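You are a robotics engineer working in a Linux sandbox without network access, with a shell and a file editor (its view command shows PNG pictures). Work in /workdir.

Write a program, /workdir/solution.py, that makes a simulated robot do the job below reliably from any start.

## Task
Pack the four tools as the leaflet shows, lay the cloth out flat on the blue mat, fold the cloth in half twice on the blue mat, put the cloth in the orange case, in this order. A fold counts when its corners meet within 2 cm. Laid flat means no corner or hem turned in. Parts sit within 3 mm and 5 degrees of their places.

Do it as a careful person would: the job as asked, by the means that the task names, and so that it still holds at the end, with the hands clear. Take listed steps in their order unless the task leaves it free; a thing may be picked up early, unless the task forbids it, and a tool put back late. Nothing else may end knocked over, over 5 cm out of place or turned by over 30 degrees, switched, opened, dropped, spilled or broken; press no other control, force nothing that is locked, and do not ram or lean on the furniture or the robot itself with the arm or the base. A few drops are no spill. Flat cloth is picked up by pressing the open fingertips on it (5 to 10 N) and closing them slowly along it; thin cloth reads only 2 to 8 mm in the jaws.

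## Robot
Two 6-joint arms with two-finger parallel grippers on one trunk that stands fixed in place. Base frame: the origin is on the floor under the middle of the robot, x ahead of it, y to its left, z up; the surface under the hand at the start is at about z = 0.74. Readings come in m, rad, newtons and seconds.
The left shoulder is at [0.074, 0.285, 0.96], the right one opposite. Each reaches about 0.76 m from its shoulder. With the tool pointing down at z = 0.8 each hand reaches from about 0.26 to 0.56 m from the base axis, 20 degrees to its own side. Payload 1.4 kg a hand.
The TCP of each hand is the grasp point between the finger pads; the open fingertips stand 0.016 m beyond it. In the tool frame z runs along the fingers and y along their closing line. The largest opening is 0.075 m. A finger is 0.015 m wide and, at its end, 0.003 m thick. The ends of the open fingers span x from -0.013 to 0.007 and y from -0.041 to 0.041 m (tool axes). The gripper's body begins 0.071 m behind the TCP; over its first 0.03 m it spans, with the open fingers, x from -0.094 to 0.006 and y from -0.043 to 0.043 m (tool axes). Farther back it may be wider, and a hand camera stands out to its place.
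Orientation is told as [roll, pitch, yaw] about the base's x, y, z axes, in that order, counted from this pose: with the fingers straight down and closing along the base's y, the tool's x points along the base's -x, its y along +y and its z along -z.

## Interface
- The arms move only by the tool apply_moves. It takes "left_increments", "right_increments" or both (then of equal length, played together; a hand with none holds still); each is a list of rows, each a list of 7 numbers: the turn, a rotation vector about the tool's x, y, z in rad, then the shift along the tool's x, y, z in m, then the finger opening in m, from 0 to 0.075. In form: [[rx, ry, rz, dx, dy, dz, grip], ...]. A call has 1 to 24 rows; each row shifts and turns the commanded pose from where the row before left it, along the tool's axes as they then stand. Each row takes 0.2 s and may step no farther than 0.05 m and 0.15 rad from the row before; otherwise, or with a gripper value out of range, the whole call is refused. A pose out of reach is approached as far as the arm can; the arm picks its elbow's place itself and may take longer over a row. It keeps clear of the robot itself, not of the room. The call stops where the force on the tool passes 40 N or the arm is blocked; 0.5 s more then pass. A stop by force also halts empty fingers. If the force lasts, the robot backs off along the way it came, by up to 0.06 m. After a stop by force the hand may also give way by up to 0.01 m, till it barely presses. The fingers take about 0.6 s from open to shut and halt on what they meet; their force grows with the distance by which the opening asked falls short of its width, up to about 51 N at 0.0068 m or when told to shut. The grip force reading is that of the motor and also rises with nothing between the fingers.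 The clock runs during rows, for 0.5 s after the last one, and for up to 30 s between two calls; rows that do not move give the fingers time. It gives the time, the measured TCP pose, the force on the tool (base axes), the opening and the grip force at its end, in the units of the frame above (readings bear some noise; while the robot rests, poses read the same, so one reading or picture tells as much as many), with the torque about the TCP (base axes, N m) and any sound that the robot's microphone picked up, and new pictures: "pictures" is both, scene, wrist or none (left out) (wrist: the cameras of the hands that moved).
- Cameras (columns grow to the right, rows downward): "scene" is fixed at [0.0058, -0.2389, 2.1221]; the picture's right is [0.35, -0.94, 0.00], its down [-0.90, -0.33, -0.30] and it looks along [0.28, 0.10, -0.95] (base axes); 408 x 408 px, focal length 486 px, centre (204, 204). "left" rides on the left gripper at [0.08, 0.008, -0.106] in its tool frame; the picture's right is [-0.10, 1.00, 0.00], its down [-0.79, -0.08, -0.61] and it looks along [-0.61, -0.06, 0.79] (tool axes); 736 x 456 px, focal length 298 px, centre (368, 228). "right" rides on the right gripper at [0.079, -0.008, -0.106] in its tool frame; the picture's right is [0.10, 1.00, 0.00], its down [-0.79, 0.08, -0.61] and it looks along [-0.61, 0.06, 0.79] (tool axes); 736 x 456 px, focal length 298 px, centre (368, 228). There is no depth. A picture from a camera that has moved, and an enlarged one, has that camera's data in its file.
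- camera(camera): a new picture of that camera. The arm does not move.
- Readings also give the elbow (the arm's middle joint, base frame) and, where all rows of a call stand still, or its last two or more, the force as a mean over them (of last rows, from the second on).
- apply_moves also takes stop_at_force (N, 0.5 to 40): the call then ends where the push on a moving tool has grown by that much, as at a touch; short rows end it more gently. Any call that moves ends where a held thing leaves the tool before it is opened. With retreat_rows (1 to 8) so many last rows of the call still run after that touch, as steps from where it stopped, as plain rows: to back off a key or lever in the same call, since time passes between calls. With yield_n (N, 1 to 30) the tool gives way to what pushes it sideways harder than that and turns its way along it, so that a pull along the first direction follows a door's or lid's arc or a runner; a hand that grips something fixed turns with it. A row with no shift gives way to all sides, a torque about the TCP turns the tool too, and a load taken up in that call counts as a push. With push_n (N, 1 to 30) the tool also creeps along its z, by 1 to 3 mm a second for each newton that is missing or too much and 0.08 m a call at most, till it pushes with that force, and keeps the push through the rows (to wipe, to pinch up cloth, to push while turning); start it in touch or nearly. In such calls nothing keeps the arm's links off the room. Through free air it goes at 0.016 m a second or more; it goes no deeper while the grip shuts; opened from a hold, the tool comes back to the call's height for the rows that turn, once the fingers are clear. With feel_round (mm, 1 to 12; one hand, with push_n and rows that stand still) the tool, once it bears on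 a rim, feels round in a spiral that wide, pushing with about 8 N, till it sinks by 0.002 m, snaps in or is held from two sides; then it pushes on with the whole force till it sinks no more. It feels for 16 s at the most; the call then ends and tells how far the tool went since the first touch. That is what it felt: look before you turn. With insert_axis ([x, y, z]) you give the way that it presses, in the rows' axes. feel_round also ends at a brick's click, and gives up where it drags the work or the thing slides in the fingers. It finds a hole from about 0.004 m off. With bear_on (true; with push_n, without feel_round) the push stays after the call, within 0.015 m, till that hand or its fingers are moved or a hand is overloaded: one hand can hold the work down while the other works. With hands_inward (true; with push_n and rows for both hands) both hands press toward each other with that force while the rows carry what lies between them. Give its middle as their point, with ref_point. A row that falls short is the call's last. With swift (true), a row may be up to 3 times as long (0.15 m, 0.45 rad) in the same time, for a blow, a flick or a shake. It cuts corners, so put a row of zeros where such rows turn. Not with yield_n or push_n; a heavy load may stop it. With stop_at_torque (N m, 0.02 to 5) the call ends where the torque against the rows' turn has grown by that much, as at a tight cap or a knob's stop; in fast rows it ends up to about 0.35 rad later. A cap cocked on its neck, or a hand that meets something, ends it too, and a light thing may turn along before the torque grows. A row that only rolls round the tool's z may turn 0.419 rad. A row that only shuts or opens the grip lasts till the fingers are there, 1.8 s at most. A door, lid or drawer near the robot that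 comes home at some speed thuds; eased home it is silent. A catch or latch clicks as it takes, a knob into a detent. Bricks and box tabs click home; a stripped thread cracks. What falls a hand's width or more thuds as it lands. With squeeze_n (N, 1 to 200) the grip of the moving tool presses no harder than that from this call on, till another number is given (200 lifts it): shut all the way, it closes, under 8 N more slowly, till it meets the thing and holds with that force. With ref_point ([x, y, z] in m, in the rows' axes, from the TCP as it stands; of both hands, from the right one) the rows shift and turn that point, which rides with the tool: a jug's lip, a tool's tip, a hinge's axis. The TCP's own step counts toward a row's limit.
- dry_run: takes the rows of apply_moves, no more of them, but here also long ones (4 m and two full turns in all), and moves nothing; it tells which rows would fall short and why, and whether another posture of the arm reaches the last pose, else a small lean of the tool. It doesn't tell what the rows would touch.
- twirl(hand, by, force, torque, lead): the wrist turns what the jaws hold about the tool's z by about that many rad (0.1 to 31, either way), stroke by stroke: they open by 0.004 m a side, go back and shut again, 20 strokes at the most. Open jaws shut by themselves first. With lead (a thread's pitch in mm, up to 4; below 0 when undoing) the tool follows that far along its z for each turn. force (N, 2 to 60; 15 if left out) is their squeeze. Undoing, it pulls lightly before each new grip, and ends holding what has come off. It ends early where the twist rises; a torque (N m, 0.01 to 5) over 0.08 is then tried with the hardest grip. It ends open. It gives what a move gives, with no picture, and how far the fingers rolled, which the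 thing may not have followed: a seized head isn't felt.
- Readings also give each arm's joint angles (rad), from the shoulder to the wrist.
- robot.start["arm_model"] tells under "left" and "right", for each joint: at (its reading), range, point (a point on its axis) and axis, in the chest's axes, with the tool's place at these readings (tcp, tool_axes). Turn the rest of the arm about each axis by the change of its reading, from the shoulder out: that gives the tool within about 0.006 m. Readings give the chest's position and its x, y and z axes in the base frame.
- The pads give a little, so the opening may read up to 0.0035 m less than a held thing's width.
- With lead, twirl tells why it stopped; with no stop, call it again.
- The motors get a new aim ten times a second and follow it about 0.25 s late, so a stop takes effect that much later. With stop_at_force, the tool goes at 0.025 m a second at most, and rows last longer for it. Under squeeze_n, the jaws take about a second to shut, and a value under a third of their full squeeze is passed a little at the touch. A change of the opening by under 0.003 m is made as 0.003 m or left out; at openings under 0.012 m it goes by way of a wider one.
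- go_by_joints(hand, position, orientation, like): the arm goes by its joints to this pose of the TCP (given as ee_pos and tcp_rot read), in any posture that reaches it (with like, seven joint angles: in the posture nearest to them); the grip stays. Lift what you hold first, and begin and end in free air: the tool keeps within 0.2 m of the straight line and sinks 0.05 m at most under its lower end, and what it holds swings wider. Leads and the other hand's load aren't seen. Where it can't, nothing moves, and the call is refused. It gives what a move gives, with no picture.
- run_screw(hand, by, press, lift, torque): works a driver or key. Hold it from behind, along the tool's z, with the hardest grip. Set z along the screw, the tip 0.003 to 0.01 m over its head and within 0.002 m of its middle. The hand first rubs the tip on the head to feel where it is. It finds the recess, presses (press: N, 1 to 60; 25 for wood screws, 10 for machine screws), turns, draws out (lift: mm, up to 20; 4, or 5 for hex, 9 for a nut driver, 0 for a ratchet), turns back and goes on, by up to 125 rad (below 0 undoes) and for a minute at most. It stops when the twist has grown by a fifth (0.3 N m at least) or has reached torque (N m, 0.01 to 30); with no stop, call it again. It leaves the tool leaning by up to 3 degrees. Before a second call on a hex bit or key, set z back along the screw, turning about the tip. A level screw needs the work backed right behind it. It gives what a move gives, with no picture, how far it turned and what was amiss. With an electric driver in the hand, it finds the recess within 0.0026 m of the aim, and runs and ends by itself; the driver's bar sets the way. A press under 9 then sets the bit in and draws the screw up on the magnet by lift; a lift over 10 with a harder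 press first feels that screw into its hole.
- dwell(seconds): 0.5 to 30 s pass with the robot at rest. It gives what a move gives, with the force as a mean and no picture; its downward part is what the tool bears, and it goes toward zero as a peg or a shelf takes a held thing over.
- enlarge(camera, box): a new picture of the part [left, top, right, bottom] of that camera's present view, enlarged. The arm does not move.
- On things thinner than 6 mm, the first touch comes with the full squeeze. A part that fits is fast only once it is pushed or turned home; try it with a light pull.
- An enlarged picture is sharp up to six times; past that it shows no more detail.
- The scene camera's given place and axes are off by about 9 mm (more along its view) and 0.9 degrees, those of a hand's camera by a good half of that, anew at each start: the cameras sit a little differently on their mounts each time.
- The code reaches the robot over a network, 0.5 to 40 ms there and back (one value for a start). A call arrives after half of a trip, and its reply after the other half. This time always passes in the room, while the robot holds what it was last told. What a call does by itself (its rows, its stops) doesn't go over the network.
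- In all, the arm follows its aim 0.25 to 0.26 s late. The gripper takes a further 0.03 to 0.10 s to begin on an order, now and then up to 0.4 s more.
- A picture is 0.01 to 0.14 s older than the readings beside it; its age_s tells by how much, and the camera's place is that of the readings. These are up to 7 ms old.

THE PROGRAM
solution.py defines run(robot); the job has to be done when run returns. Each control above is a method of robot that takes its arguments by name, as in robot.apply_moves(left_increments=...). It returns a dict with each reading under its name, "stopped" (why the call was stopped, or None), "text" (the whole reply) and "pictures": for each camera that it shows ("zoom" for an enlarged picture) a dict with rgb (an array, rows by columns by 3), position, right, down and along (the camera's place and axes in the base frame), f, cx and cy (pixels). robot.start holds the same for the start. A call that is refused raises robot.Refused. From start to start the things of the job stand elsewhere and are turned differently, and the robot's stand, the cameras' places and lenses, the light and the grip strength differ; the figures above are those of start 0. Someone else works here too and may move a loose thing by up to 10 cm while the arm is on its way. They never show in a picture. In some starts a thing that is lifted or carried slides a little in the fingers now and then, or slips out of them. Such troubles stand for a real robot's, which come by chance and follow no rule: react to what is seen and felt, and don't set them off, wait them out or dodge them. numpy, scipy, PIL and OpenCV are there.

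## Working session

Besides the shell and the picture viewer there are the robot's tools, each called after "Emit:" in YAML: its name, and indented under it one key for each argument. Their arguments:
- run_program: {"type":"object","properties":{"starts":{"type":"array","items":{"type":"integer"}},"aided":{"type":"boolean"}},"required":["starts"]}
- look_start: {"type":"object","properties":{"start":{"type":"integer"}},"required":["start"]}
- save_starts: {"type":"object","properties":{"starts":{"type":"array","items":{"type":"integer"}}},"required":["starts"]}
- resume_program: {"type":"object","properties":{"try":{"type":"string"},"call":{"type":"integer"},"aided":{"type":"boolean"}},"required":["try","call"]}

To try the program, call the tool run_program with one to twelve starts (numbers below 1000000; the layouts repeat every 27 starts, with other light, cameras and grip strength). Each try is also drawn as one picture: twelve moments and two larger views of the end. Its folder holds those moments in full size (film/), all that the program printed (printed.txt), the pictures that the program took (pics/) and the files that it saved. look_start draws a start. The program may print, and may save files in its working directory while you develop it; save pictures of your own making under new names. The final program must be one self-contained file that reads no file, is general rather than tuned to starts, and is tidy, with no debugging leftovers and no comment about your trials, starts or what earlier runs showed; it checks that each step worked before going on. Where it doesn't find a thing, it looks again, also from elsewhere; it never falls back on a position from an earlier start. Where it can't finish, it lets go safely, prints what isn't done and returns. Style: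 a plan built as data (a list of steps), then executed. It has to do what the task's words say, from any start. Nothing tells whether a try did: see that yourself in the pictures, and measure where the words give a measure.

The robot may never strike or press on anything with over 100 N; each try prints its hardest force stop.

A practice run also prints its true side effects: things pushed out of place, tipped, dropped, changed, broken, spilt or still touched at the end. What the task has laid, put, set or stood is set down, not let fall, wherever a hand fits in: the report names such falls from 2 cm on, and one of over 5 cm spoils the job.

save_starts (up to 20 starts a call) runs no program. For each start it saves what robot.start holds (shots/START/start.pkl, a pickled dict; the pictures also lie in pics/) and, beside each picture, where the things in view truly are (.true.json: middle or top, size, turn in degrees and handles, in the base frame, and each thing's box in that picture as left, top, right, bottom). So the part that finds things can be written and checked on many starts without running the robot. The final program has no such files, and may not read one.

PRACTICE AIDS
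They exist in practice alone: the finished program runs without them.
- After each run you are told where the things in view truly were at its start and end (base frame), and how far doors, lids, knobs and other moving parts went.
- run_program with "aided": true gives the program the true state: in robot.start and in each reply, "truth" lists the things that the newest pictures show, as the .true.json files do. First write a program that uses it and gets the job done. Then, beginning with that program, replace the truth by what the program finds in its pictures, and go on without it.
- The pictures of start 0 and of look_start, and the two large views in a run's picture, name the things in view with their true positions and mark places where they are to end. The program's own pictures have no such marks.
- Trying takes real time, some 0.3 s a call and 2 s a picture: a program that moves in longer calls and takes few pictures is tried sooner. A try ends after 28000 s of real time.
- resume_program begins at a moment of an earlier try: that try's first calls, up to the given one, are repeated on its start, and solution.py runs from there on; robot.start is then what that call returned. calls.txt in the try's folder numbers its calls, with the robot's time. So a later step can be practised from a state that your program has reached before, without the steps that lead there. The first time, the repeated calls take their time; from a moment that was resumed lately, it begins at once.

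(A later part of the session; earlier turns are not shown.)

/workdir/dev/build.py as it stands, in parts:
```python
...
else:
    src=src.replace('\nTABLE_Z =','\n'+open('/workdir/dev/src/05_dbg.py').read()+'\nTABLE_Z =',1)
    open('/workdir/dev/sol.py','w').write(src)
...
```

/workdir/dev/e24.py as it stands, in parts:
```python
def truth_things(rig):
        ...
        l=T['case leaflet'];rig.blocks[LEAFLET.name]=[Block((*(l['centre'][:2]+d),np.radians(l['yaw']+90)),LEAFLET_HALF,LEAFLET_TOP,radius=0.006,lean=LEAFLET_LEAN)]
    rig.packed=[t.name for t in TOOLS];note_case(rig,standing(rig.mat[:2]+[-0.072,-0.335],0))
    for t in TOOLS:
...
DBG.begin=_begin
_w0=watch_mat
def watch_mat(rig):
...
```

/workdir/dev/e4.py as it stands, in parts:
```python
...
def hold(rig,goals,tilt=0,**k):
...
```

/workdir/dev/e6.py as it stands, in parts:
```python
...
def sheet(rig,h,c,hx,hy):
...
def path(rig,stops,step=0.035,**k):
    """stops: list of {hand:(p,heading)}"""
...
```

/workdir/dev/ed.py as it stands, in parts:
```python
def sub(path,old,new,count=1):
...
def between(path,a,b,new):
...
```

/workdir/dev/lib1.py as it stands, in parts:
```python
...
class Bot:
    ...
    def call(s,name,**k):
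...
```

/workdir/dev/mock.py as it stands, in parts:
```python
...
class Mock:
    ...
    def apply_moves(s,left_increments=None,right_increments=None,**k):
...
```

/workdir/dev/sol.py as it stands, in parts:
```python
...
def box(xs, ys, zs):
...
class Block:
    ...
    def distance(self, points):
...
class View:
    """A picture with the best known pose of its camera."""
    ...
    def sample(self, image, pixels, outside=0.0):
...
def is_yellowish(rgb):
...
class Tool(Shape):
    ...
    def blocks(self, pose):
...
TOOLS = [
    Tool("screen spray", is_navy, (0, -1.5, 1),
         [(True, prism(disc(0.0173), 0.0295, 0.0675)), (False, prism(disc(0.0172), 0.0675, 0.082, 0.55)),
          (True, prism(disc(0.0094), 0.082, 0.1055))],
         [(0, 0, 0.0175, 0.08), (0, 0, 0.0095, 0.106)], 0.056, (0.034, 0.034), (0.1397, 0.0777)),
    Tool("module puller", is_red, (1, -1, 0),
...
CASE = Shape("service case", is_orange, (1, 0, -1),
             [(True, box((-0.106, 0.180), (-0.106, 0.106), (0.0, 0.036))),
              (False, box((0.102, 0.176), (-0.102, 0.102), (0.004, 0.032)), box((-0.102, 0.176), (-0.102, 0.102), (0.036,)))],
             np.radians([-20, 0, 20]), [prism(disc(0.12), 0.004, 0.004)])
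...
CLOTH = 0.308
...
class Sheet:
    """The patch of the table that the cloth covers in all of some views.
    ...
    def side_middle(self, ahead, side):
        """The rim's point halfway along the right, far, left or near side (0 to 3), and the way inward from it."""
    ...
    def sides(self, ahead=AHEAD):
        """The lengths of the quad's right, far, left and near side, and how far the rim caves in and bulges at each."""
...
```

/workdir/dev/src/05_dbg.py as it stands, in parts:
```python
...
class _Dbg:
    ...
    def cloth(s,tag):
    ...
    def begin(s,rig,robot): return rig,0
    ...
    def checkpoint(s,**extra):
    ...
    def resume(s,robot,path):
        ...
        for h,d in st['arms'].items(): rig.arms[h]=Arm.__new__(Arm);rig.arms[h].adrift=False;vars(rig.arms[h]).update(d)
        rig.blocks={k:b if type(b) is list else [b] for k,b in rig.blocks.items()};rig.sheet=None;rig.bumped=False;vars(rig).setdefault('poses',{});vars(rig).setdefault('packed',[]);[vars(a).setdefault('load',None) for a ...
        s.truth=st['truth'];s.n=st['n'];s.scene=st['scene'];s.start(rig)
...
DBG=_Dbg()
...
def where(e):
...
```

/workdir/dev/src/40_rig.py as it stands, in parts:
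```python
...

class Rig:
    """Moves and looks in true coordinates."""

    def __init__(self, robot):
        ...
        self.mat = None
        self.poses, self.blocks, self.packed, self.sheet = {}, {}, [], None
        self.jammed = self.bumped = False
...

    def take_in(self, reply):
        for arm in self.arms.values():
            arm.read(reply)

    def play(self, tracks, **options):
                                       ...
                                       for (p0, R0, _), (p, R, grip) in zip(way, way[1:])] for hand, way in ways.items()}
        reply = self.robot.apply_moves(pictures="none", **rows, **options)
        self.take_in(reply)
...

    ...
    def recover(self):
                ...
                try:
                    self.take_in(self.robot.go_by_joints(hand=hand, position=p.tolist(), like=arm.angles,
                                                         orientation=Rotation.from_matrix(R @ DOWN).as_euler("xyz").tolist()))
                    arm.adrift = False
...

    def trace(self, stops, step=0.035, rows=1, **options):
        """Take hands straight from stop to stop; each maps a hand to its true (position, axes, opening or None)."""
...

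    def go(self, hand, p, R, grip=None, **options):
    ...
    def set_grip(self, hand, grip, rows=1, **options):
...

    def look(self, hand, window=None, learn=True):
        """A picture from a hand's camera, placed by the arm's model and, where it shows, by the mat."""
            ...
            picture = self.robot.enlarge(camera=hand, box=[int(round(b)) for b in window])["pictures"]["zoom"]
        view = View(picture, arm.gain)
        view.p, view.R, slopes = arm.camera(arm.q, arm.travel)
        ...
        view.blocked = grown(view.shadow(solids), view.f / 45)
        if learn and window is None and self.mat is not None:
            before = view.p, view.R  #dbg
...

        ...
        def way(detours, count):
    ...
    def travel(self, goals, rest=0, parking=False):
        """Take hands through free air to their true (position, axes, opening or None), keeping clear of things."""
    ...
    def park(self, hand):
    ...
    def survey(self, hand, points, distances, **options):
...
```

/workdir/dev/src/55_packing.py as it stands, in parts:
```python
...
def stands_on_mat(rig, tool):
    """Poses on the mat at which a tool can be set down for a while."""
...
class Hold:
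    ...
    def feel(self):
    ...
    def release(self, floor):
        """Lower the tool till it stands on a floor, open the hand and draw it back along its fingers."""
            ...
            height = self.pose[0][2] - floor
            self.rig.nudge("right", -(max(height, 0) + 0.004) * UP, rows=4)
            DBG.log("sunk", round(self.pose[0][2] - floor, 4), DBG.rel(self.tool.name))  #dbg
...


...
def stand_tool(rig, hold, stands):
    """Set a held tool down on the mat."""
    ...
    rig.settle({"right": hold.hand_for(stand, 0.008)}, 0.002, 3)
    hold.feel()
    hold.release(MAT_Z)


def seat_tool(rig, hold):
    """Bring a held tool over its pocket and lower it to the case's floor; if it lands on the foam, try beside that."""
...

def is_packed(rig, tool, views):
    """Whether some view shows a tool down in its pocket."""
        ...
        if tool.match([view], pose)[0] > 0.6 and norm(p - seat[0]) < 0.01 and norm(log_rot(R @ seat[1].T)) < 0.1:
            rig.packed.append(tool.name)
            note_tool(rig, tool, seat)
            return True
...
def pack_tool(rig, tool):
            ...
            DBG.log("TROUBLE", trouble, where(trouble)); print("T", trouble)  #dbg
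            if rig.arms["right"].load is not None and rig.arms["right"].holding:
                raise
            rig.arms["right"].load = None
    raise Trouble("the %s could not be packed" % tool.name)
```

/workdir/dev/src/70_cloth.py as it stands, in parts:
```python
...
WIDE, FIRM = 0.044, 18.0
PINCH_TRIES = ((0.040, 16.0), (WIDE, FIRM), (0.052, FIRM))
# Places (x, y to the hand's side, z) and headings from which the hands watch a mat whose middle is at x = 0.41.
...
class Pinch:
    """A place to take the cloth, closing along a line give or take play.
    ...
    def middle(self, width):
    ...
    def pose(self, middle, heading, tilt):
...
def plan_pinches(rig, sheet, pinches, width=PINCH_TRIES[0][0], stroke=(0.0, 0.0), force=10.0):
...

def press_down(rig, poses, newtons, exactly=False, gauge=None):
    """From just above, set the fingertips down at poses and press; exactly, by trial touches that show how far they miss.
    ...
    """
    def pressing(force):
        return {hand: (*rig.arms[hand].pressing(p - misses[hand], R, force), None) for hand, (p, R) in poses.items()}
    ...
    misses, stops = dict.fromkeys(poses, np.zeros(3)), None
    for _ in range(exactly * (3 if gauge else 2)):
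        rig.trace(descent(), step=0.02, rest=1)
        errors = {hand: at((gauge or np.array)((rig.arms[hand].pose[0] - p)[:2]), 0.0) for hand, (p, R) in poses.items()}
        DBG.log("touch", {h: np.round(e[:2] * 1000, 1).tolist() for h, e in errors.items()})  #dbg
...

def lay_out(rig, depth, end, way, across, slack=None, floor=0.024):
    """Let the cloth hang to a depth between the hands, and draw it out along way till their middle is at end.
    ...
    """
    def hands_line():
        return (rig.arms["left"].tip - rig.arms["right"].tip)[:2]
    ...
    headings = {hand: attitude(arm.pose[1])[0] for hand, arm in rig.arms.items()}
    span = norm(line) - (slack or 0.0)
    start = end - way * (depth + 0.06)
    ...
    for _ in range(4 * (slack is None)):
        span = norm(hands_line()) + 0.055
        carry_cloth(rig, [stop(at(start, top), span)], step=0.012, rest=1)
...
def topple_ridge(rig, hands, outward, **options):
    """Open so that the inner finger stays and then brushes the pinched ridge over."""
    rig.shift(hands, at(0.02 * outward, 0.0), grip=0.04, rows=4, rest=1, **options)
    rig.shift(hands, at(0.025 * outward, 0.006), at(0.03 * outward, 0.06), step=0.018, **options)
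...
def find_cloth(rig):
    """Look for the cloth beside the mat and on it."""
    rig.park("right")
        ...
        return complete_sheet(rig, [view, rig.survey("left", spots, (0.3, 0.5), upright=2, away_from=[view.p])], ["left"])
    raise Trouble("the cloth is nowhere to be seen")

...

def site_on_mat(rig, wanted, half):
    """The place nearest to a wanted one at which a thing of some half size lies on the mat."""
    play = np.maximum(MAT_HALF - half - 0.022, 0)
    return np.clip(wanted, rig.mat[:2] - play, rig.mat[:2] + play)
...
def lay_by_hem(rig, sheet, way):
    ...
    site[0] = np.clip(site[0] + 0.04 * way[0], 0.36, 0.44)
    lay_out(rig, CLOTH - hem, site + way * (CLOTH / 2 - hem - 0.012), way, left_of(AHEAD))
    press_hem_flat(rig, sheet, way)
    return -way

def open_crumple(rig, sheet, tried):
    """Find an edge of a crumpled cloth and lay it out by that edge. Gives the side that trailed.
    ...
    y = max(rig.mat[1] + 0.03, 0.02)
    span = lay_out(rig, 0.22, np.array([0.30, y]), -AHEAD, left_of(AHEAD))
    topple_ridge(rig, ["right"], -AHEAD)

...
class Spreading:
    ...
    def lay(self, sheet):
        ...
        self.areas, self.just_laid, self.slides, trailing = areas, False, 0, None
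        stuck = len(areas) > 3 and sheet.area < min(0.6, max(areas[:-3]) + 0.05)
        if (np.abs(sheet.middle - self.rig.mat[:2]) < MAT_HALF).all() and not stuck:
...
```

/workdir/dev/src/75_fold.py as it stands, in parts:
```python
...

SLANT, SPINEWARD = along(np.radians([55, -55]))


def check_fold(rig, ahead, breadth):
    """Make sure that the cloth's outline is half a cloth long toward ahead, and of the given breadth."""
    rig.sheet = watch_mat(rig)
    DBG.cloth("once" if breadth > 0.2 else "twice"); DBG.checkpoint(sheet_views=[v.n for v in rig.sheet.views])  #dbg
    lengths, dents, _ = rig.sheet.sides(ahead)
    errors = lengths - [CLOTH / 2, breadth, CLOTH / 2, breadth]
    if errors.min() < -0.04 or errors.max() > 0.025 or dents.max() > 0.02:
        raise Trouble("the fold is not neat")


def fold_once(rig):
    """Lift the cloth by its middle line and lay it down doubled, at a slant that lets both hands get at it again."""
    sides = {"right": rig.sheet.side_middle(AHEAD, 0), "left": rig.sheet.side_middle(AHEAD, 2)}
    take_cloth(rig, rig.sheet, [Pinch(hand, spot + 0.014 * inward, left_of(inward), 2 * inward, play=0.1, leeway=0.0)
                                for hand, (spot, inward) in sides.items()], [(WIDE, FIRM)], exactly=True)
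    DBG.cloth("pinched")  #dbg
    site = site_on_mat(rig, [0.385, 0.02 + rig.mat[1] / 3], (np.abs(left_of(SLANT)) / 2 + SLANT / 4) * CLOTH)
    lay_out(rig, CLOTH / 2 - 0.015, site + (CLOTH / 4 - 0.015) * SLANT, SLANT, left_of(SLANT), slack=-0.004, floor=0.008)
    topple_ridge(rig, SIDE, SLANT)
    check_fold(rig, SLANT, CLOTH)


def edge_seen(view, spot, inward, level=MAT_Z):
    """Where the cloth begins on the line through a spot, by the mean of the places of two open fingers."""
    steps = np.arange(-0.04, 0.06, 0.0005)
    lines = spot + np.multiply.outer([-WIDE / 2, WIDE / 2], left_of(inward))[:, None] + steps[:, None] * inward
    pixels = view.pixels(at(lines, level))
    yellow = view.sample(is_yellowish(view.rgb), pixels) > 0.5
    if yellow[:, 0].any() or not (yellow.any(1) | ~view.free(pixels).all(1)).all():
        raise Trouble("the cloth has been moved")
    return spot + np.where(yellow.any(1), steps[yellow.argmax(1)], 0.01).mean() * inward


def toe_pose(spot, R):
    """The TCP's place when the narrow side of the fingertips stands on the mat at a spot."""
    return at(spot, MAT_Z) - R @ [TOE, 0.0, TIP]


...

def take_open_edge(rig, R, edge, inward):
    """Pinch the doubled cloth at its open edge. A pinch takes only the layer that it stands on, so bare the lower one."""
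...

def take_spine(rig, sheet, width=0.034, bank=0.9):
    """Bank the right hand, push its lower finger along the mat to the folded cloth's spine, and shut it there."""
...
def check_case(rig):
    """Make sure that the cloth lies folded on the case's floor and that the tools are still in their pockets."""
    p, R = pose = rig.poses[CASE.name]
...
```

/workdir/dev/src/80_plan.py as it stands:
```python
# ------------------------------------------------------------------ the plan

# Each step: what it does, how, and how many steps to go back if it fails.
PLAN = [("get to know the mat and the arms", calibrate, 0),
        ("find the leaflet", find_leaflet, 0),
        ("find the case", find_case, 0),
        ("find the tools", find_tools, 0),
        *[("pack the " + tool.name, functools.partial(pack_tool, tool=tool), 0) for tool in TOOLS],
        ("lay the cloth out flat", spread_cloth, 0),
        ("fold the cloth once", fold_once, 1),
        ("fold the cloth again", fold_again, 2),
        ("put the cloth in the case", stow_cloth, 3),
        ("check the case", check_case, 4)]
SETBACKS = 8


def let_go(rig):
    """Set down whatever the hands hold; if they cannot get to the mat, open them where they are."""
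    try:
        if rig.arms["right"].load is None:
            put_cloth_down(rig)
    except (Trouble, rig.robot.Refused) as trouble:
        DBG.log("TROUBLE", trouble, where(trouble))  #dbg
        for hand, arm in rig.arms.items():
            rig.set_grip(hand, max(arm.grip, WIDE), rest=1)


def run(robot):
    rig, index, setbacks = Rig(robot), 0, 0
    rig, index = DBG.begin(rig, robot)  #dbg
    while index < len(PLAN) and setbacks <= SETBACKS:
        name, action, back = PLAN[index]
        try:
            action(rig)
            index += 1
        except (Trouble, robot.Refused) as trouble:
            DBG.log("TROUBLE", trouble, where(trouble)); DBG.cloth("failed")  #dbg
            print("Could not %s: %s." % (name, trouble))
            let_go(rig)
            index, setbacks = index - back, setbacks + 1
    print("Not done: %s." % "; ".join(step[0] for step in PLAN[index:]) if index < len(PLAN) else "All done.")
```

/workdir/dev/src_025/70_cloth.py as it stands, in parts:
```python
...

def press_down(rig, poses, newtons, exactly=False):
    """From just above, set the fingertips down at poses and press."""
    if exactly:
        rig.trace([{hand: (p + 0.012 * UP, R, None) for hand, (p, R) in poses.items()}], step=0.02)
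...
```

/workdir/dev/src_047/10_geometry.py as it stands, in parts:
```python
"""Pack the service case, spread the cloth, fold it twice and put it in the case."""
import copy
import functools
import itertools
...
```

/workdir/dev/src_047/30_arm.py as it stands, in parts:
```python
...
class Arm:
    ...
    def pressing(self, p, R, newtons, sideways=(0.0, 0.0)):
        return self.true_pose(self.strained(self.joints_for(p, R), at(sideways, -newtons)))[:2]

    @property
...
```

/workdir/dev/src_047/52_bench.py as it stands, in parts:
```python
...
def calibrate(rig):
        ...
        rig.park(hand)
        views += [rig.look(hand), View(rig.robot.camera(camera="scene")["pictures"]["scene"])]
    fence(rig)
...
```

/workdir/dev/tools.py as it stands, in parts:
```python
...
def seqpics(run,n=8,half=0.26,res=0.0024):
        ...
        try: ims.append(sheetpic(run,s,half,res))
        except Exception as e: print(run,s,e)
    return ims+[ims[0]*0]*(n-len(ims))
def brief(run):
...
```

```bash
cd /workdir/dev; cat src/50_things.py
```

```text
# -------------------------------------------------- the tools and their case

FLOOR_Z, FOAM_Z, RIM_Z = 0.744, 0.772, 0.776
STANDING = np.diag([0.02, 0.02, 0.0005, 0.001, 0.001, 0.5])
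LYING = np.diag([0.02, 0.02, 0.002, 0.03, 0.03, 0.5])


def disc(radius):
    return radius * along(np.linspace(0, 2 * np.pi, 24, endpoint=False))


def prism(ring, low, high, taper=1.0):
    return np.vstack([at(ring, low), at(taper * ring, high)])


def rounded(solid, radius):
    return (solid[:, None] + radius * unit(box(*[(-1, 0, 1)] * 3))).reshape(-1, 3)


def standing(spot, yaw, z=TABLE_Z):
    return at(spot, z), rot_z(yaw)


def is_upright(pose):
    return pose[1][2, 2] > 0.9


def chained(first, second):
    """The pose that second, given in the frame of the pose first, has in the frame that first is given in."""
    return first[0] + turned(first[1], second[0]), first[1] @ second[1]


def inverted(pose):
    R = pose[1].swapaxes(-1, -2)
    return -turned(R, pose[0]), R


def beyond_hull(pixels, corners):
    """How far pixels lie outside the convex hull of some corners."""
    hull = corners[cv2.convexHull(corners.astype(np.float32), returnPoints=False)[:, 0]]
    normals = -left_of(unit(np.roll(hull, -1, 0) - hull))
    return (pixels @ normals.T - (hull * normals).sum(1)).max(1)


class Shape:
    """A thing that is known by its colour.

    Each of its layers, from the bottom up, tells whether it has that colour, and shows where all its solids show.
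    It stands at about one of its yaws, or lies in about one of its rests.
    """

    def __init__(self, name, colour, shade, layers, yaws, marks=None):
        self.name, self.colour, self.shade, self.layers, self.yaws = name, colour, np.array(shade, float), layers, yaws
        self.painted = [solids[0] for coloured, *solids in layers if coloured]
        self.marks, self.rests = self.painted if marks is None else marks, []

    def beyond(self, view, pixels, pose):
        """How far pixels lie outside the coloured part."""
        distance = np.full(len(pixels), 1e3)
        for coloured, *solids in self.layers:
            solids = [np.maximum(carried(solid, *pose), [-9, -9, view.level]) for solid in solids]
            gap = np.max([beyond_hull(pixels, view.pixels(solid)) for solid in solids], 0)
            distance = np.minimum(distance, gap) if coloured else np.maximum(distance, -gap)
        return distance

    def border(self, view):
        """The pixels at which the colour ends."""
        points, normals = outline(view.mask(self.colour) & ~view.blocked, 2, holes=True)
        offsets = np.arange(-3, 3.1, 0.5)
        line = points[:, None] + offsets[:, None] * normals[:, None]
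        shift, _ = steepest(view.sample(view.rgb, line) @ self.shade, offsets)
        return (points + shift[:, None] * normals)[view.free(line).all(1)]

    def fit(self, views, pose, spread, reach=8.0):
        """The pose near a given one that fits the views best; the columns of spread are likely twists from it."""
        def moved(shares):
            twist = spread @ shares
            return pose[0] + twist[:3], exp_rot(twist[3:]) @ pose[1]

        def misfit(shares):
            return np.concatenate([self.beyond(view, border, moved(shares)) for view, border in zip(views, borders)])

        borders = [self.border(view) for view in views]
        borders = [border[np.abs(self.beyond(view, border, pose)) < 2.5 * reach] for view, border in zip(views, borders)]
        shares, prior = np.zeros(spread.shape[1]), np.eye(spread.shape[1])
        for scale in np.r_[np.geomspace(reach, 0.8, 8), 0.8, 0.8]:
            errors = misfit(shares)
            slopes = np.array([misfit(shares + 0.02 * way) - errors for way in prior]).T / 0.02
            weights = 1 / (1 + (errors / scale) ** 2) ** 2 / (2 * scale) ** 2
            shares -= np.linalg.solve(slopes.T @ (slopes * weights[:, None]) + prior, slopes.T @ (weights * errors) + shares)
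        return moved(shares)

    def match(self, views, pose):
        """How well the colour covers what it should in each view and nothing near it, from zero to one."""
        scores = []
        for view in views:
            corners = view.pixels(carried(np.vstack(self.painted), *pose))
            low, high = np.clip([corners.min(0) - 4, corners.max(0) + 4], 0, view.size)
            pixels = box(*np.linspace(low, high, 90).T, (0,))[:, :2]
            distance, seen = self.beyond(view, pixels, pose), view.sample(view.mask(self.colour), pixels) > 0.5
            near = view.free(pixels) & (distance < 8) & (np.abs(distance) > 0.7)
            scores.append((near & seen & (distance < 0)).sum() / max((near & (seen | (distance < 0))).sum(), 60))
        return np.array(scores)

    def locate(self, views, spots, stance, spread):
        """The best pose like a stance near one of many spots, and how well it matches from the best side to the worst."""
        def colour_at(points, spots):
            points = carried(points, *stance) + at(spots, TABLE_Z)[:, None]
            return np.mean([view.sample(view.mask(self.colour), view.pixels(points)) for view in views], 0)

        middles = np.concatenate([np.tile(mark.mean(0), (len(mark[::1 + len(mark) // 12]), 1)) for mark in self.marks])
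        offsets = np.concatenate([mark[::1 + len(mark) // 12] for mark in self.marks]) - middles
        near, size = spots[colour_at(np.unique(middles, axis=0), spots).max(1) > 0.3 / len(views)], norm(offsets).max()
        if not len(near):
            return None, np.zeros(len(views))
        votes = (colour_at(middles + 0.55 * offsets, near) - colour_at(middles + 1.4 * offsets + 0.008 * unit(offsets), near)).mean(1)
        best = (votes > votes.max() - 0.05) & (norm(near - near[votes.argmax()]) < 0.08)
        pose = chained(standing(near[best].mean(0), 0.0), stance)
        for reach in size * np.array([400, 130, 30]):
            slid = [(pose[0] + shift * at(pose[1][:, 0], 0.0), pose[1]) for shift in np.linspace(-1, 1, 5) * reach / 700]
            pose = self.fit(views, max(slid, key=lambda pose: self.match(views, pose).sum()), spread, 4 + reach)
        return pose, np.sort(self.match(views, pose))[::-1]

    def find(self, views, spots):
        """The thing's pose near one of many spots, or None if it is not seen well from two sides."""
        found = [self.locate(views, spots, standing((0, 0), yaw, 0.0), STANDING) for yaw in self.yaws]
        if max(scores[1] for _, scores in found) < 0.75:
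            found += [(pose, 0.85 * scores) for pose, scores in (self.locate(views, spots, rest, LYING) for rest in self.rests)]
        pose, scores = max(found, key=lambda candidate: candidate[1].sum())
        DBG.log("find", self.name, pose and (np.round(scores, 2), round(pose[1][2, 2], 1), DBG.off(self.name, pose)))  #dbg
        return pose if scores[0] > 0.65 and scores[1] > 0.55 else None


class Tool(Shape):
    """A tool whose foot is its frame's origin and whose longer side lies along x.

    Its body is made of rounded boxes (half length, half breadth, radius, top); it is gripped at a height where it
    has the given length and breadth. The pocket is its place in the case.
    """

    def __init__(self, name, colour, shade, layers, body, height, widths, pocket):
        self.round = widths[0] == widths[1]
        super().__init__(name, colour, shade, layers, [0.0] if self.round else np.radians([0, 45, 90, 135]))
        self.body, self.height, self.widths = body, height, widths
        self.pocket = standing(pocket, 0.0, FLOOR_Z - TABLE_Z)
        self.solids = [prism(disc(r) if r else rectangle((x, y)), 0.0, top) for x, y, r, top in body]
        self.points = np.vstack([LATTICE @ box((-x - r, x + r), (-y - r, y + r), (0, top)) for x, y, r, top in body])
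        for roll, yaw in itertools.product([np.pi / 2, 0.0][:2 - self.round], np.arange(8) * np.pi / 4):
            R = rot_z(yaw) @ rot_y(np.pi / 2) @ rot_z(roll)
            self.rests.append((-(self.points @ R[2]).min() * UP - height * R[:, 2], R))

    def blocks(self, pose):
        p, R = pose
        if is_upright(pose):
            return [Block((*p[:2], bearing(R[:, 0])), (x, y), p[2] + top, radius=r) for x, y, r, top in self.body]
        points = carried(self.points, *pose)
        half = np.ptp(points @ rot_z(bearing(R[:, 2])), axis=0)[:2] / 2
        return [Block((*points.mean(0)[:2], bearing(R[:, 2])), half, points[:, 2].max())]


TOOLS = [
    Tool("screen spray", is_navy, (0, -1.5, 1),
         [(True, prism(disc(0.0173), 0.0295, 0.0675)), (False, prism(disc(0.0172), 0.0675, 0.082, 0.55)),
          (True, prism(disc(0.0094), 0.082, 0.1055))],
         [(0, 0, 0.0175, 0.08), (0, 0, 0.0095, 0.106)], 0.056, (0.034, 0.034), (0.1397, 0.0777)),
    Tool("module puller", is_red, (1, -1, 0),
         [(True, prism(rectangle((0.0085, 0.0058)), 0.0144, 0.047)),
          (True, rounded(prism(rectangle((0.0257, 0.0053)), 0.051, 0.060), 0.004))],
         [(0.025, 0.016, 0, 0.014), (0.03, 0.0095, 0, 0.064)], 0.056, (0.060, 0.018), (0.1397, 0.0194)),
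    Tool("dusting brush", is_green, (-1, 1, 0),
         [(True, prism(rectangle((0.020, 0.006)), 0.0, 0.0575)), (False, prism(rectangle((0.0205, 0.0065)), 0.0575, 0.09))],
         [(0.0205, 0.0065, 0, 0.09)], 0.058, (0.041, 0.013), (0.1397, -0.0338)),
    Tool("pocket torch", is_purple, (0, -1, 1),
         [(True, prism(disc(0.010), 0.030, 0.080)), (False, prism(disc(0.0058), 0.080, 0.084))],
         [(0, 0, 0.013, 0.084)], 0.062, (0.020, 0.020), (0.1397, -0.0795)),
]

# The case's origin lies under the middle of its free floor; its foam insert lies toward +x.
CASE = Shape("service case", is_orange, (1, 0, -1),
             [(True, box((-0.106, 0.180), (-0.106, 0.106), (0.0, 0.036))),
              (False, box((0.102, 0.176), (-0.102, 0.102), (0.004, 0.032)), box((-0.102, 0.176), (-0.102, 0.102), (0.036,)))],
             np.radians([-20, 0, 20]), [prism(disc(0.12), 0.004, 0.004)])
CASE_WALLS = (((0.037, 0.104), (0.143, 0.002), RIM_Z), ((0.037, -0.104), (0.143, 0.002), RIM_Z),
              ((-0.104, 0), (0.002, 0.106), RIM_Z), ((0.178, 0), (0.002, 0.106), RIM_Z), ((0.139, 0), (0.037, 0.102), FOAM_Z))

# The leaflet is known by the orange drawings on its leaning face.
LEAFLET_HALF, LEAFLET_TOP, LEAFLET_LEAN = (0.0965, 0.21), 1.005, 0.61
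LEAFLET = Shape("case leaflet", is_orange, (1, 0, -1), [
    (True, np.array([[rise * np.sin(LEAFLET_LEAN) - LEAFLET_HALF[0], y, rise * np.cos(LEAFLET_LEAN)] for y, rise in drawing]))
    for drawing in (((-0.163, 0.020), (-0.090, 0.020), (-0.092, 0.093), (-0.166, 0.093)),
                    ((0.092, 0.053), (0.047, 0.096), (-0.040, 0.083), (0.023, 0.025)),
                    ((0.210, 0.195), (0.190, 0.218), (0.125, 0.212), (0.166, 0.175)))], np.radians([-10, 0, 10]))
```

```bash
cd /workdir/dev; cp -r src src_048; python - <<'E'
from ed import *
sub('src/30_arm.py','''        return self.true_pose(self.strained(self.joints_for(p, R), at(sideways, -newtons)))[:2]
''','''        """The pose to command for a push; the robot takes a command too far beyond the hand for a blocked arm."""
        q = self.joints_for(p, R)
        strain = self.strained(q, at(sideways, -newtons)) - q
        give = norm(self.true_pose(q + strain)[0] - p)
        return self.true_pose(q + strain * 0.1 / max(give, 0.1))[:2]
''')
# refusals become troubles
sub('src/40_rig.py','''    def take_in(self, reply):
''','''    def call(self, control, **arguments):
        try:
            return getattr(self.robot, control)(**arguments)
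        except self.robot.Refused as refusal:
            raise Trouble("the robot refused a call (%s)" % refusal)

    def take_in(self, reply):
''')
sub('src/40_rig.py','self.robot.apply_moves(pictures="none", **rows, **options)','self.call("apply_moves", pictures="none", **rows, **options)')
between('src/40_rig.py','''                try:
                    self.take_in(self.robot.go_by_joints''','    def trace(','''                with contextlib.suppress(Trouble):
                    self.take_in(self.call("go_by_joints", hand=hand, position=p.tolist(), like=arm.angles,
                                           orientation=Rotation.from_matrix(R @ DOWN).as_euler("xyz").tolist()))
                    arm.adrift = False

''')
between('src/40_rig.py','    def look(self, hand','        view = View(picture, arm.gain)','''    def look(self, hand, learn=True, closely=False):
        """A picture from a hand's camera, or of the fingertips closely; placed by the arm's model and by the mat."""
        arm = self.arms[hand]
        if closely:
            picture = self.call("enlarge", camera=hand, box=FINGERTIP_WINDOW)["pictures"]["zoom"]
        else:
            picture = self.call("camera", camera=hand)["pictures"][hand]
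''')
sub('src/40_rig.py','if learn and window is None and self.mat is not None:','if learn and not closely and self.mat is not None:')
sub('src/40_rig.py','''class Rig:
''','''FINGERTIP_WINDOW = [245, 120, 491, 272]


class Rig:
''')
sub('src/52_bench.py','rig.robot.camera(camera="scene")','rig.call("camera", camera="scene")')
sub('src/10_geometry.py','import copy\n','import contextlib\nimport copy\n')
# tools: last resort, and a check that can be repeated
sub('src/55_packing.py','-(max(height, 0) + 0.004) * UP, rows=4)','-(max(height, 0) + 0.004) * UP, rows=4 + int(abs(height) / 0.03))')
sub('src/55_packing.py','''            hold.feel()
            stand_tool(rig, hold, stands_on_mat(rig, tool))
            raise
''','''            set_aside(rig, hold)
            raise
''')
sub('src/55_packing.py','''def seat_tool(rig, hold):''','''def set_aside(rig, hold):
    """After a mishap, stand a tool that is still held on the mat, or else right below the hand."""
    try:
        hold.feel()
        stand_tool(rig, hold, stands_on_mat(rig, hold.tool))
    except Trouble:
        hold.feel()
        hold.release(MAT_Z)


def seat_tool(rig, hold):''')
sub('src/55_packing.py','''            if rig.arms["right"].load is not None and rig.arms["right"].holding:
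                raise
''','')
sub('src/55_packing.py','            rig.packed.append(tool.name)\n','            rig.packed.add(tool.name)\n')
sub('src/40_rig.py','{}, {}, [], None','{}, {}, set(), None')
# cloth
sub('src/70_cloth.py','((0.040, 16.0), (WIDE, FIRM)','((0.042, FIRM), (WIDE, FIRM)')
between('src/70_cloth.py','def lay_out(','    def hands_line','''def run_up(rig, end, way, depth):
    """Where the hands begin to draw out a hanging cloth along the base's x axis."""
    return np.array([np.clip(end[0] - way[0] * (depth + 0.06), 0.235, rig.mat[0] + 0.21), end[1]])


def lay_out(rig, depth, start, end, across, doubled=False):
    """Let the cloth hang to a depth between the hands, and draw it out while their middle goes from start to end.

    The left hand ends to the across side. A doubled cloth is lifted clear before it is moved; any other is pulled taut.
    """
''')
between('src/70_cloth.py','    span = norm(line) - (slack or 0.0)','        span = norm(hands_line()) + 0.055','''    span, top, floor, stops = norm(line), MAT_Z + depth + 0.045, 0.024, []
    if doubled:
        span, middle[2], floor = span + 0.004, top - 0.015, 0.011
        stops = [stop(middle, span, 0.0)]
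    for u in np.linspace(0.15, 1, 6):
        point = at(middle[:2] + (start - middle[:2]) * u ** 2, middle[2] + (top - middle[2]) * np.sin(u * np.pi / 2))
        stops.append(stop(point, span, min(1.0, 1.3 * u)))
    carry_cloth(rig, stops, rest=2)
    for _ in range(0 if doubled else 4):
''')
sub('src/70_cloth.py','at(0.02 * outward, 0.0), grip=0.04','at(0.02 * outward, 0.003), grip=0.04')
sub('src/70_cloth.py','''    lay_out(rig, CLOTH - hem, site + way * (CLOTH / 2 - hem - 0.012), way, left_of(AHEAD))
''','''    end = site + way * (CLOTH / 2 - hem - 0.012)
    lay_out(rig, CLOTH - hem, run_up(rig, end, way, CLOTH - hem), end, left_of(AHEAD))
''')
sub('src/70_cloth.py','''    span = lay_out(rig, 0.22, np.array([0.30, y]), -AHEAD, left_of(AHEAD))
''','''    end = np.array([0.30, y])
    span = lay_out(rig, 0.22, run_up(rig, end, -AHEAD, 0.22), end, left_of(AHEAD))
''')
sub('src/70_cloth.py','''def site_on_mat(rig, wanted, half):
    """The place nearest to a wanted one at which a thing of some half size lies on the mat."""
    play = np.maximum(MAT_HALF - half - 0.022, 0)''','''def site_on_mat(rig, wanted, half, margin=0.022):
    """The place nearest to a wanted one at which a thing of some half size lies on the mat."""
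    play = np.maximum(MAT_HALF - half - margin, 0)''')
between('src/70_cloth.py','    """Look for the cloth beside the mat and on it."""','    raise Trouble("the cloth is nowhere','''    """Look for the cloth beside the mat, on it and in the case."""
    for shift in ([0.0, 0.33], [0.0, 0.05], [-0.05, -0.28], [0.1, 0.45], [-0.05, 0.55]):
        hand = "left" if shift[1] > 0 else "right"
        rig.park(OTHER[hand])
        view = rig.survey(hand, patch_of_table(rig.mat[:2] + shift, 0.15, 0.17), (0.3, 0.5), upright=2)
        try:
            rough = Sheet([view])
        except Trouble:
            continue
        spots = at(rough.rim[::len(rough.rim) // 20], MAT_Z)
        return complete_sheet(rig, [view, rig.survey(hand, spots, (0.3, 0.5), upright=2, away_from=[view.p])], [hand])
''')
sub('src/70_cloth.py','''def open_crumple(''','''def fetch_cloth(rig, sheet):
    """Lift the cloth straight up from in or beside the case, and draw it out on the mat."""
    rig.park("left")
    spots = sheet.spots(sheet.mask)[::20]
    room = np.min([block.distance(at(spots, MAT_Z + 0.01)) for block in rig.blocks[CASE.name]], 0)
    spot = spots[np.minimum(room - 0.03, sheet.depth(spots) - 0.01).argmax()]
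    take_cloth(rig, sheet, [Pinch("right", spot, left_of(AHEAD), 0.5 * AHEAD, play=1.5)])
    x, y = 0.36, rig.mat[1]
    carry_cloth(rig, [{"right": (tip, 0.3)} for tip in (at(spot, 0.9), at(spot, 1.0), (0.34, spot[1], 1.14), (x, y - 0.1, 1.14),
                                                       (x, y - 0.03, 0.98), (x, y + 0.08, 0.8))])
    put_cloth_down(rig)


def open_crumple(''')
sub('src/70_cloth.py','''        stuck = len(areas) > 3''','''        if sheet.middle[1] < self.rig.mat[1] - 0.13:
            return fetch_cloth(self.rig, sheet)
        stuck = len(areas) > 3''')
# folds
between('src/75_fold.py','SLANT, SPINEWARD','def toe_pose','''SLANT, SPINEWARD = along(np.radians([55, -55]))
FOOTHOLD, STRIP = 0.002, 0.008


def check_fold(rig, ahead, breadth):
    """Make sure that the cloth's outline is half a cloth long toward ahead, and of the given breadth."""
    rig.sheet = watch_mat(rig)
    DBG.cloth("once" if breadth > 0.2 else "twice"); DBG.checkpoint(sheet_views=[v.n for v in rig.sheet.views])  #dbg
    lengths, dents, bulges = rig.sheet.sides(ahead)
    errors = lengths - [CLOTH / 2, breadth, CLOTH / 2, breadth]
    if errors.min() < -0.028 or errors.max() > 0.02 or max(dents.max(), bulges.max()) > 0.02:
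        raise Trouble("the fold is not neat")


def lay_doubled(rig, site, way):
    """Lay the cloth, which hangs from its middle line, on a site, with that line toward way."""
    depth = CLOTH / 2 - 0.015
    end = site + (depth - CLOTH / 4) * way
    lay_out(rig, depth, end - (depth + 0.04) * way, end, left_of(way), doubled=True)


def fold_once(rig):
    """Lift the cloth by its middle line and lay it down doubled, at a slant that lets both hands get at it again."""
    pinches = []
    for hand, side in (("right", 0), ("left", 2)):
        spot, inward = rig.sheet.side_middle(AHEAD, side)
        can_turn = abs(wrap(bearing(inward) + bearing(SLANT) - bearing(spot - shoulder(hand)[:2]))) < 2.1
        pinches.append(Pinch(hand, spot + 0.014 * inward, left_of(inward), (2 if can_turn else -2) * inward, play=0.1, leeway=0.0))
    take_cloth(rig, rig.sheet, pinches, [(WIDE, FIRM)], exactly=True)
    DBG.cloth("pinched")  #dbg
    half = (np.abs(left_of(SLANT)) / 2 + SLANT / 4) * CLOTH
    lay_doubled(rig, site_on_mat(rig, [0.42, 0.02 + rig.mat[1] / 3], half, margin=0.009), SLANT)
    topple_ridge(rig, SIDE, SLANT)
    check_fold(rig, SLANT, CLOTH)


def edge_seen(view, spot, inward, level=MAT_Z):
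    """Where the cloth begins on the line through a spot, and how much of it is bare up to an upper layer's edge."""
    lanes, steps = np.linspace(-0.016, 0.016, 17), np.arange(-0.035, 0.06, 0.0004)
    pixels = view.pixels(at(spot + lanes[:, None, None] * left_of(inward) + steps[:, None] * inward, level))
    first = ndimage.median_filter((view.sample(is_yellowish(view.rgb), pixels) > 0.5).argmax(1), 5)
    if first.min() == 0:
        raise Trouble("the cloth has been moved")
    shade = np.log(view.sample(cv2.blur(view.rgb[..., :2].sum(-1), (5, 1)), pixels) + 10)
    line = np.abs(ndimage.convolve1d(shade, np.r_[0.5, [0] * 3, -1, [0] * 3, 0.5])).clip(0, 0.06)
    inside = np.arange(8, 50)
    line = np.take_along_axis(line, np.minimum(first[:, None] + inside, len(steps) - 1), 1)
    ends = [functools.reduce(lambda score, lane: ndimage.maximum_filter1d(score, 5) + lane, line[::way]) for way in (1, -1)]
    DBG.log("line", [round(0.4 * inside[end.argmax()], 1) for end in ends], round(ends[0].max() / len(lanes), 3), round(float(np.median(line)), 3))  #dbg
    bare = 0.0004 * min(inside[end.argmax()] for end in ends) * (ends[0].max() > 0.04 * len(lanes))
    return spot + np.percentile(steps[first], 75) * inward, bare


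''')
between('src/75_fold.py','def take_open_edge(','def take_spine','''def stand_on_lower_layer(rig, R, edge, inward):
    """Press the right fingertips just inside the doubled cloth's open edge, on a strip that is bared of the upper layer."""
    arm, target, pushed = rig.arms["right"], edge + FOOTHOLD * inward, 0.0
    for _ in range(10):
        press_down(rig, {"right": (toe_pose(target, R), R)}, FIRM)
        toe = toe_of(arm)
        seen, bare = edge_seen(rig.look("right", closely=True), toe[:2], inward, toe[2] - 0.001)
        bare = max(bare, 0.5 * pushed - max((seen - edge) @ inward, 0))
        error = toe[:2] - edge - ((seen - edge) @ inward + FOOTHOLD) * inward
        DBG.log("toe", np.round([error @ inward, error @ left_of(inward), (seen - edge) @ inward, bare], 4) * 1000)  #dbg
        if bare >= STRIP + max(error @ inward, 0) and abs(error @ inward) < 0.0023 and norm(error) < 0.0035:
            return seen
        target = target - 0.75 * np.clip(error, -0.012, 0.012)
        if bare < STRIP:
            stroke = STRIP + 0.006 - bare
            rig.go("right", arm.pose[0] + 0.012 * UP, R, step=0.025)
            push_upper_layer(rig, R, seen + (bare + 0.02) * inward, stroke * inward)
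            pushed += stroke
    raise Trouble("the lower layer could not be bared")


def take_open_edge(rig, R, edge, inward):
    """Pinch the doubled cloth at its open edge. A pinch takes only the layer that it stands on and what lies above."""
    edge = stand_on_lower_layer(rig, R, edge_seen(rig.look("right", learn=False), edge, inward)[0], inward)
    close_on_cloth(rig, {"right": (toe_pose(edge, R), R)}, {"right": np.zeros(3)}, WIDE, FIRM)
    rig.shift(["right"], 0.025 * UP, step=0.02, rest=1)
    view = rig.look("right", learn=False)
    beneath = place((*edge, bearing(inward)), box(np.linspace(0.012, 0.022, 5), np.linspace(-0.015, 0.015, 9), (MAT_Z,)))
    left_behind = view.sample(is_yellowish(view.rgb), view.pixels(beneath)).mean()
    DBG.log("beneath", round(left_behind, 2), rig.arms["right"].opening); DBG.cloth("edge")  #dbg
    if left_behind > 0.75 or not rig.arms["right"].holding:
        raise Trouble("the lower layer could not be pinched")


def fold_again(rig):
    """Lift the doubled cloth by its short middle line and lay it down in four layers."""
    (edge, inward), (crease, back) = rig.sheet.side_middle(SLANT, 3), rig.sheet.side_middle(SLANT, 1)
    poses = plan_pinches(rig, rig.sheet, [
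        Pinch("right", edge + 0.014 * inward, left_of(inward), 9 * inward, play=0.1, leeway=0.0, tilt=0.4),
        Pinch("left", crease + 0.011 * back, left_of(back), 2 * back, play=0.1, leeway=0.0)], WIDE, 0.02 * inward, FIRM)
    if poses is None:
        raise Trouble("the hands have no room at the doubled cloth")
    rig.travel({hand: (p + 0.035 * UP, R, WIDE) for hand, (p, R) in poses.items()}, rest=1)
    take_open_edge(rig, poses["right"][1], edge, inward)
    p, R = poses["left"]
    if R[:2, 0] @ back < 0:
        p = toe_pose(edge_seen(rig.look("left", learn=False), crease, back, MAT_Z + 0.002)[0] + 0.003 * back, R)
    press_down(rig, {"left": (p, R)}, FIRM, exactly=True)
    close_on_cloth(rig, {"left": (p, R)}, {"left": np.zeros(3)}, WIDE, FIRM)
    rig.shift(["left"], 0.025 * UP, step=0.02)
    DBG.cloth("pinched"); rig.look("right", learn=False); rig.look("left", learn=False)  #dbg
    if not rig.arms["left"].holding:
        raise Trouble("the crease could not be pinched")
    lay_doubled(rig, site_on_mat(rig, [max(rig.mat[0] - 0.06, 0.355), 0.02 + 0.7 * rig.mat[1]], CLOTH / 4 + 0.03), SPINEWARD)
    rig.shift(SIDE, np.zeros(3), grip=0.026, rows=2, rest=1)
    rig.shift(SIDE, 0.07 * UP, step=0.018)
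    check_fold(rig, SPINEWARD, CLOTH / 2)


''')
between('src/70_cloth.py','def press_down(','    def pressing(force)','''def press_down(rig, poses, newtons, exactly=False):
    """From just above, set the fingertips down at poses and press; exactly, by trial touches that show how far they miss."""
''')
sub('src/70_cloth.py','range(exactly * (3 if gauge else 2))','range(2 * exactly)')
sub('src/70_cloth.py','at((gauge or np.array)((rig.arms[hand].pose[0] - p)[:2]), 0.0)','at(rig.arms[hand].pose[0] - p, 0.0)')
sub('src/75_fold.py','''"""Make sure that the cloth lies folded on the case's floor and that the tools are still in their pockets."""''','''"""Make sure that the cloth lies folded on the case's floor."""''')
open('src/75_fold.py','a').write('''

def check_tools(rig):
    """Make sure that all tools are still down in their pockets."""
    views = find_case(rig)
    astray = [tool.name for tool in TOOLS if not is_packed(rig, tool, views)]
    if astray:
        raise Trouble("not in its pocket: " + ", ".join(astray))
''')
open('src/80_plan.py','w').write('''

# ------------------------------------------------------------------ the plan

# If a step fails, the work goes on from so many steps back; it ends once that step has used up its tries.
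Step = collections.namedtuple("Step", "name action back tries")
PLAN = [Step("get to know the mat and the arms", calibrate, 0, 3),
        Step("find the leaflet", find_leaflet, 0, 3),
        Step("find the case", find_case, 0, 3),
        Step("find the tools", find_tools, 0, 3),
        *[Step("pack the " + tool.name, functools.partial(pack_tool, tool=tool), 0, 2) for tool in TOOLS],
        Step("lay the cloth out flat", spread_cloth, 0, 3),
        Step("fold the cloth once", fold_once, 1, 8),
        Step("fold the cloth again", fold_again, 2, 6),
        Step("put the cloth in the case", stow_cloth, 3, 4),
        Step("check the cloth in the case", check_case, 4, 3),
        Step("check the tools in the case", check_tools, 0, 2)]


def let_go(rig):
    """Set down what the hands hold of the cloth; if they cannot get to the mat, open them where they are."""
    try:
        put_cloth_down(rig)
    except Trouble:
        for hand, arm in rig.arms.items():
            rig.set_grip(hand, max(arm.grip, WIDE), rest=1)


def run(robot):
    rig, index, failures = Rig(robot), 0, collections.Counter()
    rig, index = DBG.begin(rig, robot)  #dbg
    while index < len(PLAN):
        step = PLAN[index]
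        try:
            step.action(rig)
            index += 1
        except Exception as trouble:
            DBG.log("TROUBLE", repr(trouble), where(trouble)); DBG.cloth("failed")  #dbg
            print("Could not %s: %s." % (step.name, trouble))
            let_go(rig)
            failures[step.name] += 1
            if failures[step.name] == step.tries:
                print("Not done: %s." % "; ".join(step.name for step in PLAN[index:]))
                return
            index -= step.back
    print("All done.")
''')
sub('src/10_geometry.py','import contextlib\n','import collections\nimport contextlib\n')
sub('src/05_dbg.py','except Exception as e:\n            import traceback','except BaseException as e:\n            import traceback')
sub('src/05_dbg.py',"vars(rig).setdefault('packed',[]);","rig.packed=set(vars(rig).get('packed',[]));")
sub('e24.py','rig.packed=[t.name for t in TOOLS]','rig.packed={t.name for t in TOOLS}')
between('e24.py','_w0=watch_mat',None,'')
E
cat > lim.py <<'E'
import sys as _sys
class _Time(BaseException): pass
_w0=watch_mat
def watch_mat(rig):
    if DBG.t>LIMIT and _sys._getframe(1).f_code.co_name=='spread_cloth': raise _Time('time')
    return _w0(rig)
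LIMIT=850
E
head -c 700 src/10_geometry.py; cat build.py; python - <<'E'
import sys;sys.path.insert(0,'/workdir/dev')
from tools import *
for r,n in (('048_start110',186),('048_start127',275),('048_start129',214)):
    v=getview(r,n);p,R=v.d['pose'];toe=p+R@[TOE,0,TIP];i=along(attitude(R)[0]);print(v.pixels(np.array([toe+at(a*i+b*left_of(i),0) for a in(-0.035,0,0.06) for b in(-0.016,0.016)])).round().tolist())
E
```

```text
"""Pack the service case, spread the cloth, fold it twice and put it in the case."""
import collections
import contextlib
import copy
import functools
import itertools
import re

import cv2
import numpy as np
from scipy import interpolate, ndimage, optimize
from scipy.spatial import cKDTree
from scipy.spatial.transform import Rotation

TABLE_Z = 0.740
MAT_Z = 0.742
MAT_HALF = np.array([0.200, 0.205])
OPEN = 0.075
TIP = 0.016
TOE = 0.006
UP = np.array([0.0, 0.0, 1.0])
SIDE = {"left": 1, "right": -1}
OTHER = {"left": "right", "right": "left"}


class Trouble(Exception):
    """A step did not have the wanted result."""


# ---------------------------------------------------------------- geometrimport sys,glob,re
args=[a for a in sys.argv[1:] if not a.startswith('-')]
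final='--final' in sys.argv
parts=[p for p in sorted(glob.glob('/workdir/dev/src/*.py')) if '05_dbg' not in p]
src=''.join(open(p).read() for p in parts)
if final: src=''.join(l for l in src.splitlines(True) if not l.rstrip().endswith('#dbg')).rstrip()+'\n'
else:
    src=src.replace('\nTABLE_Z =','\n'+open('/workdir/dev/src/05_dbg.py').read()+'\nTABLE_Z =',1)
    open('/workdir/dev/sol.py','w').write(src)
    for a in args: src+='\n'+open('/workdir/dev/'+a).read()
if not final and '--lib' not in sys.argv: src+='\nrun=_guard(run)\n'
compile(src,'solution.py','exec')
if '--lib' not in sys.argv: open('/workdir/solution.py','w').write(src)
[[347.0, 135.0], [431.0, 143.0], [346.0, 182.0], [411.0, 187.0], [344.0, 226.0], [391.0, 230.0]]
[[335.0, 143.0], [420.0, 151.0], [337.0, 188.0], [402.0, 194.0], [338.0, 232.0], [385.0, 236.0]]
[[333.0, 154.0], [422.0, 162.0], [334.0, 199.0], [403.0, 204.0], [336.0, 241.0], [385.0, 244.0]]
```

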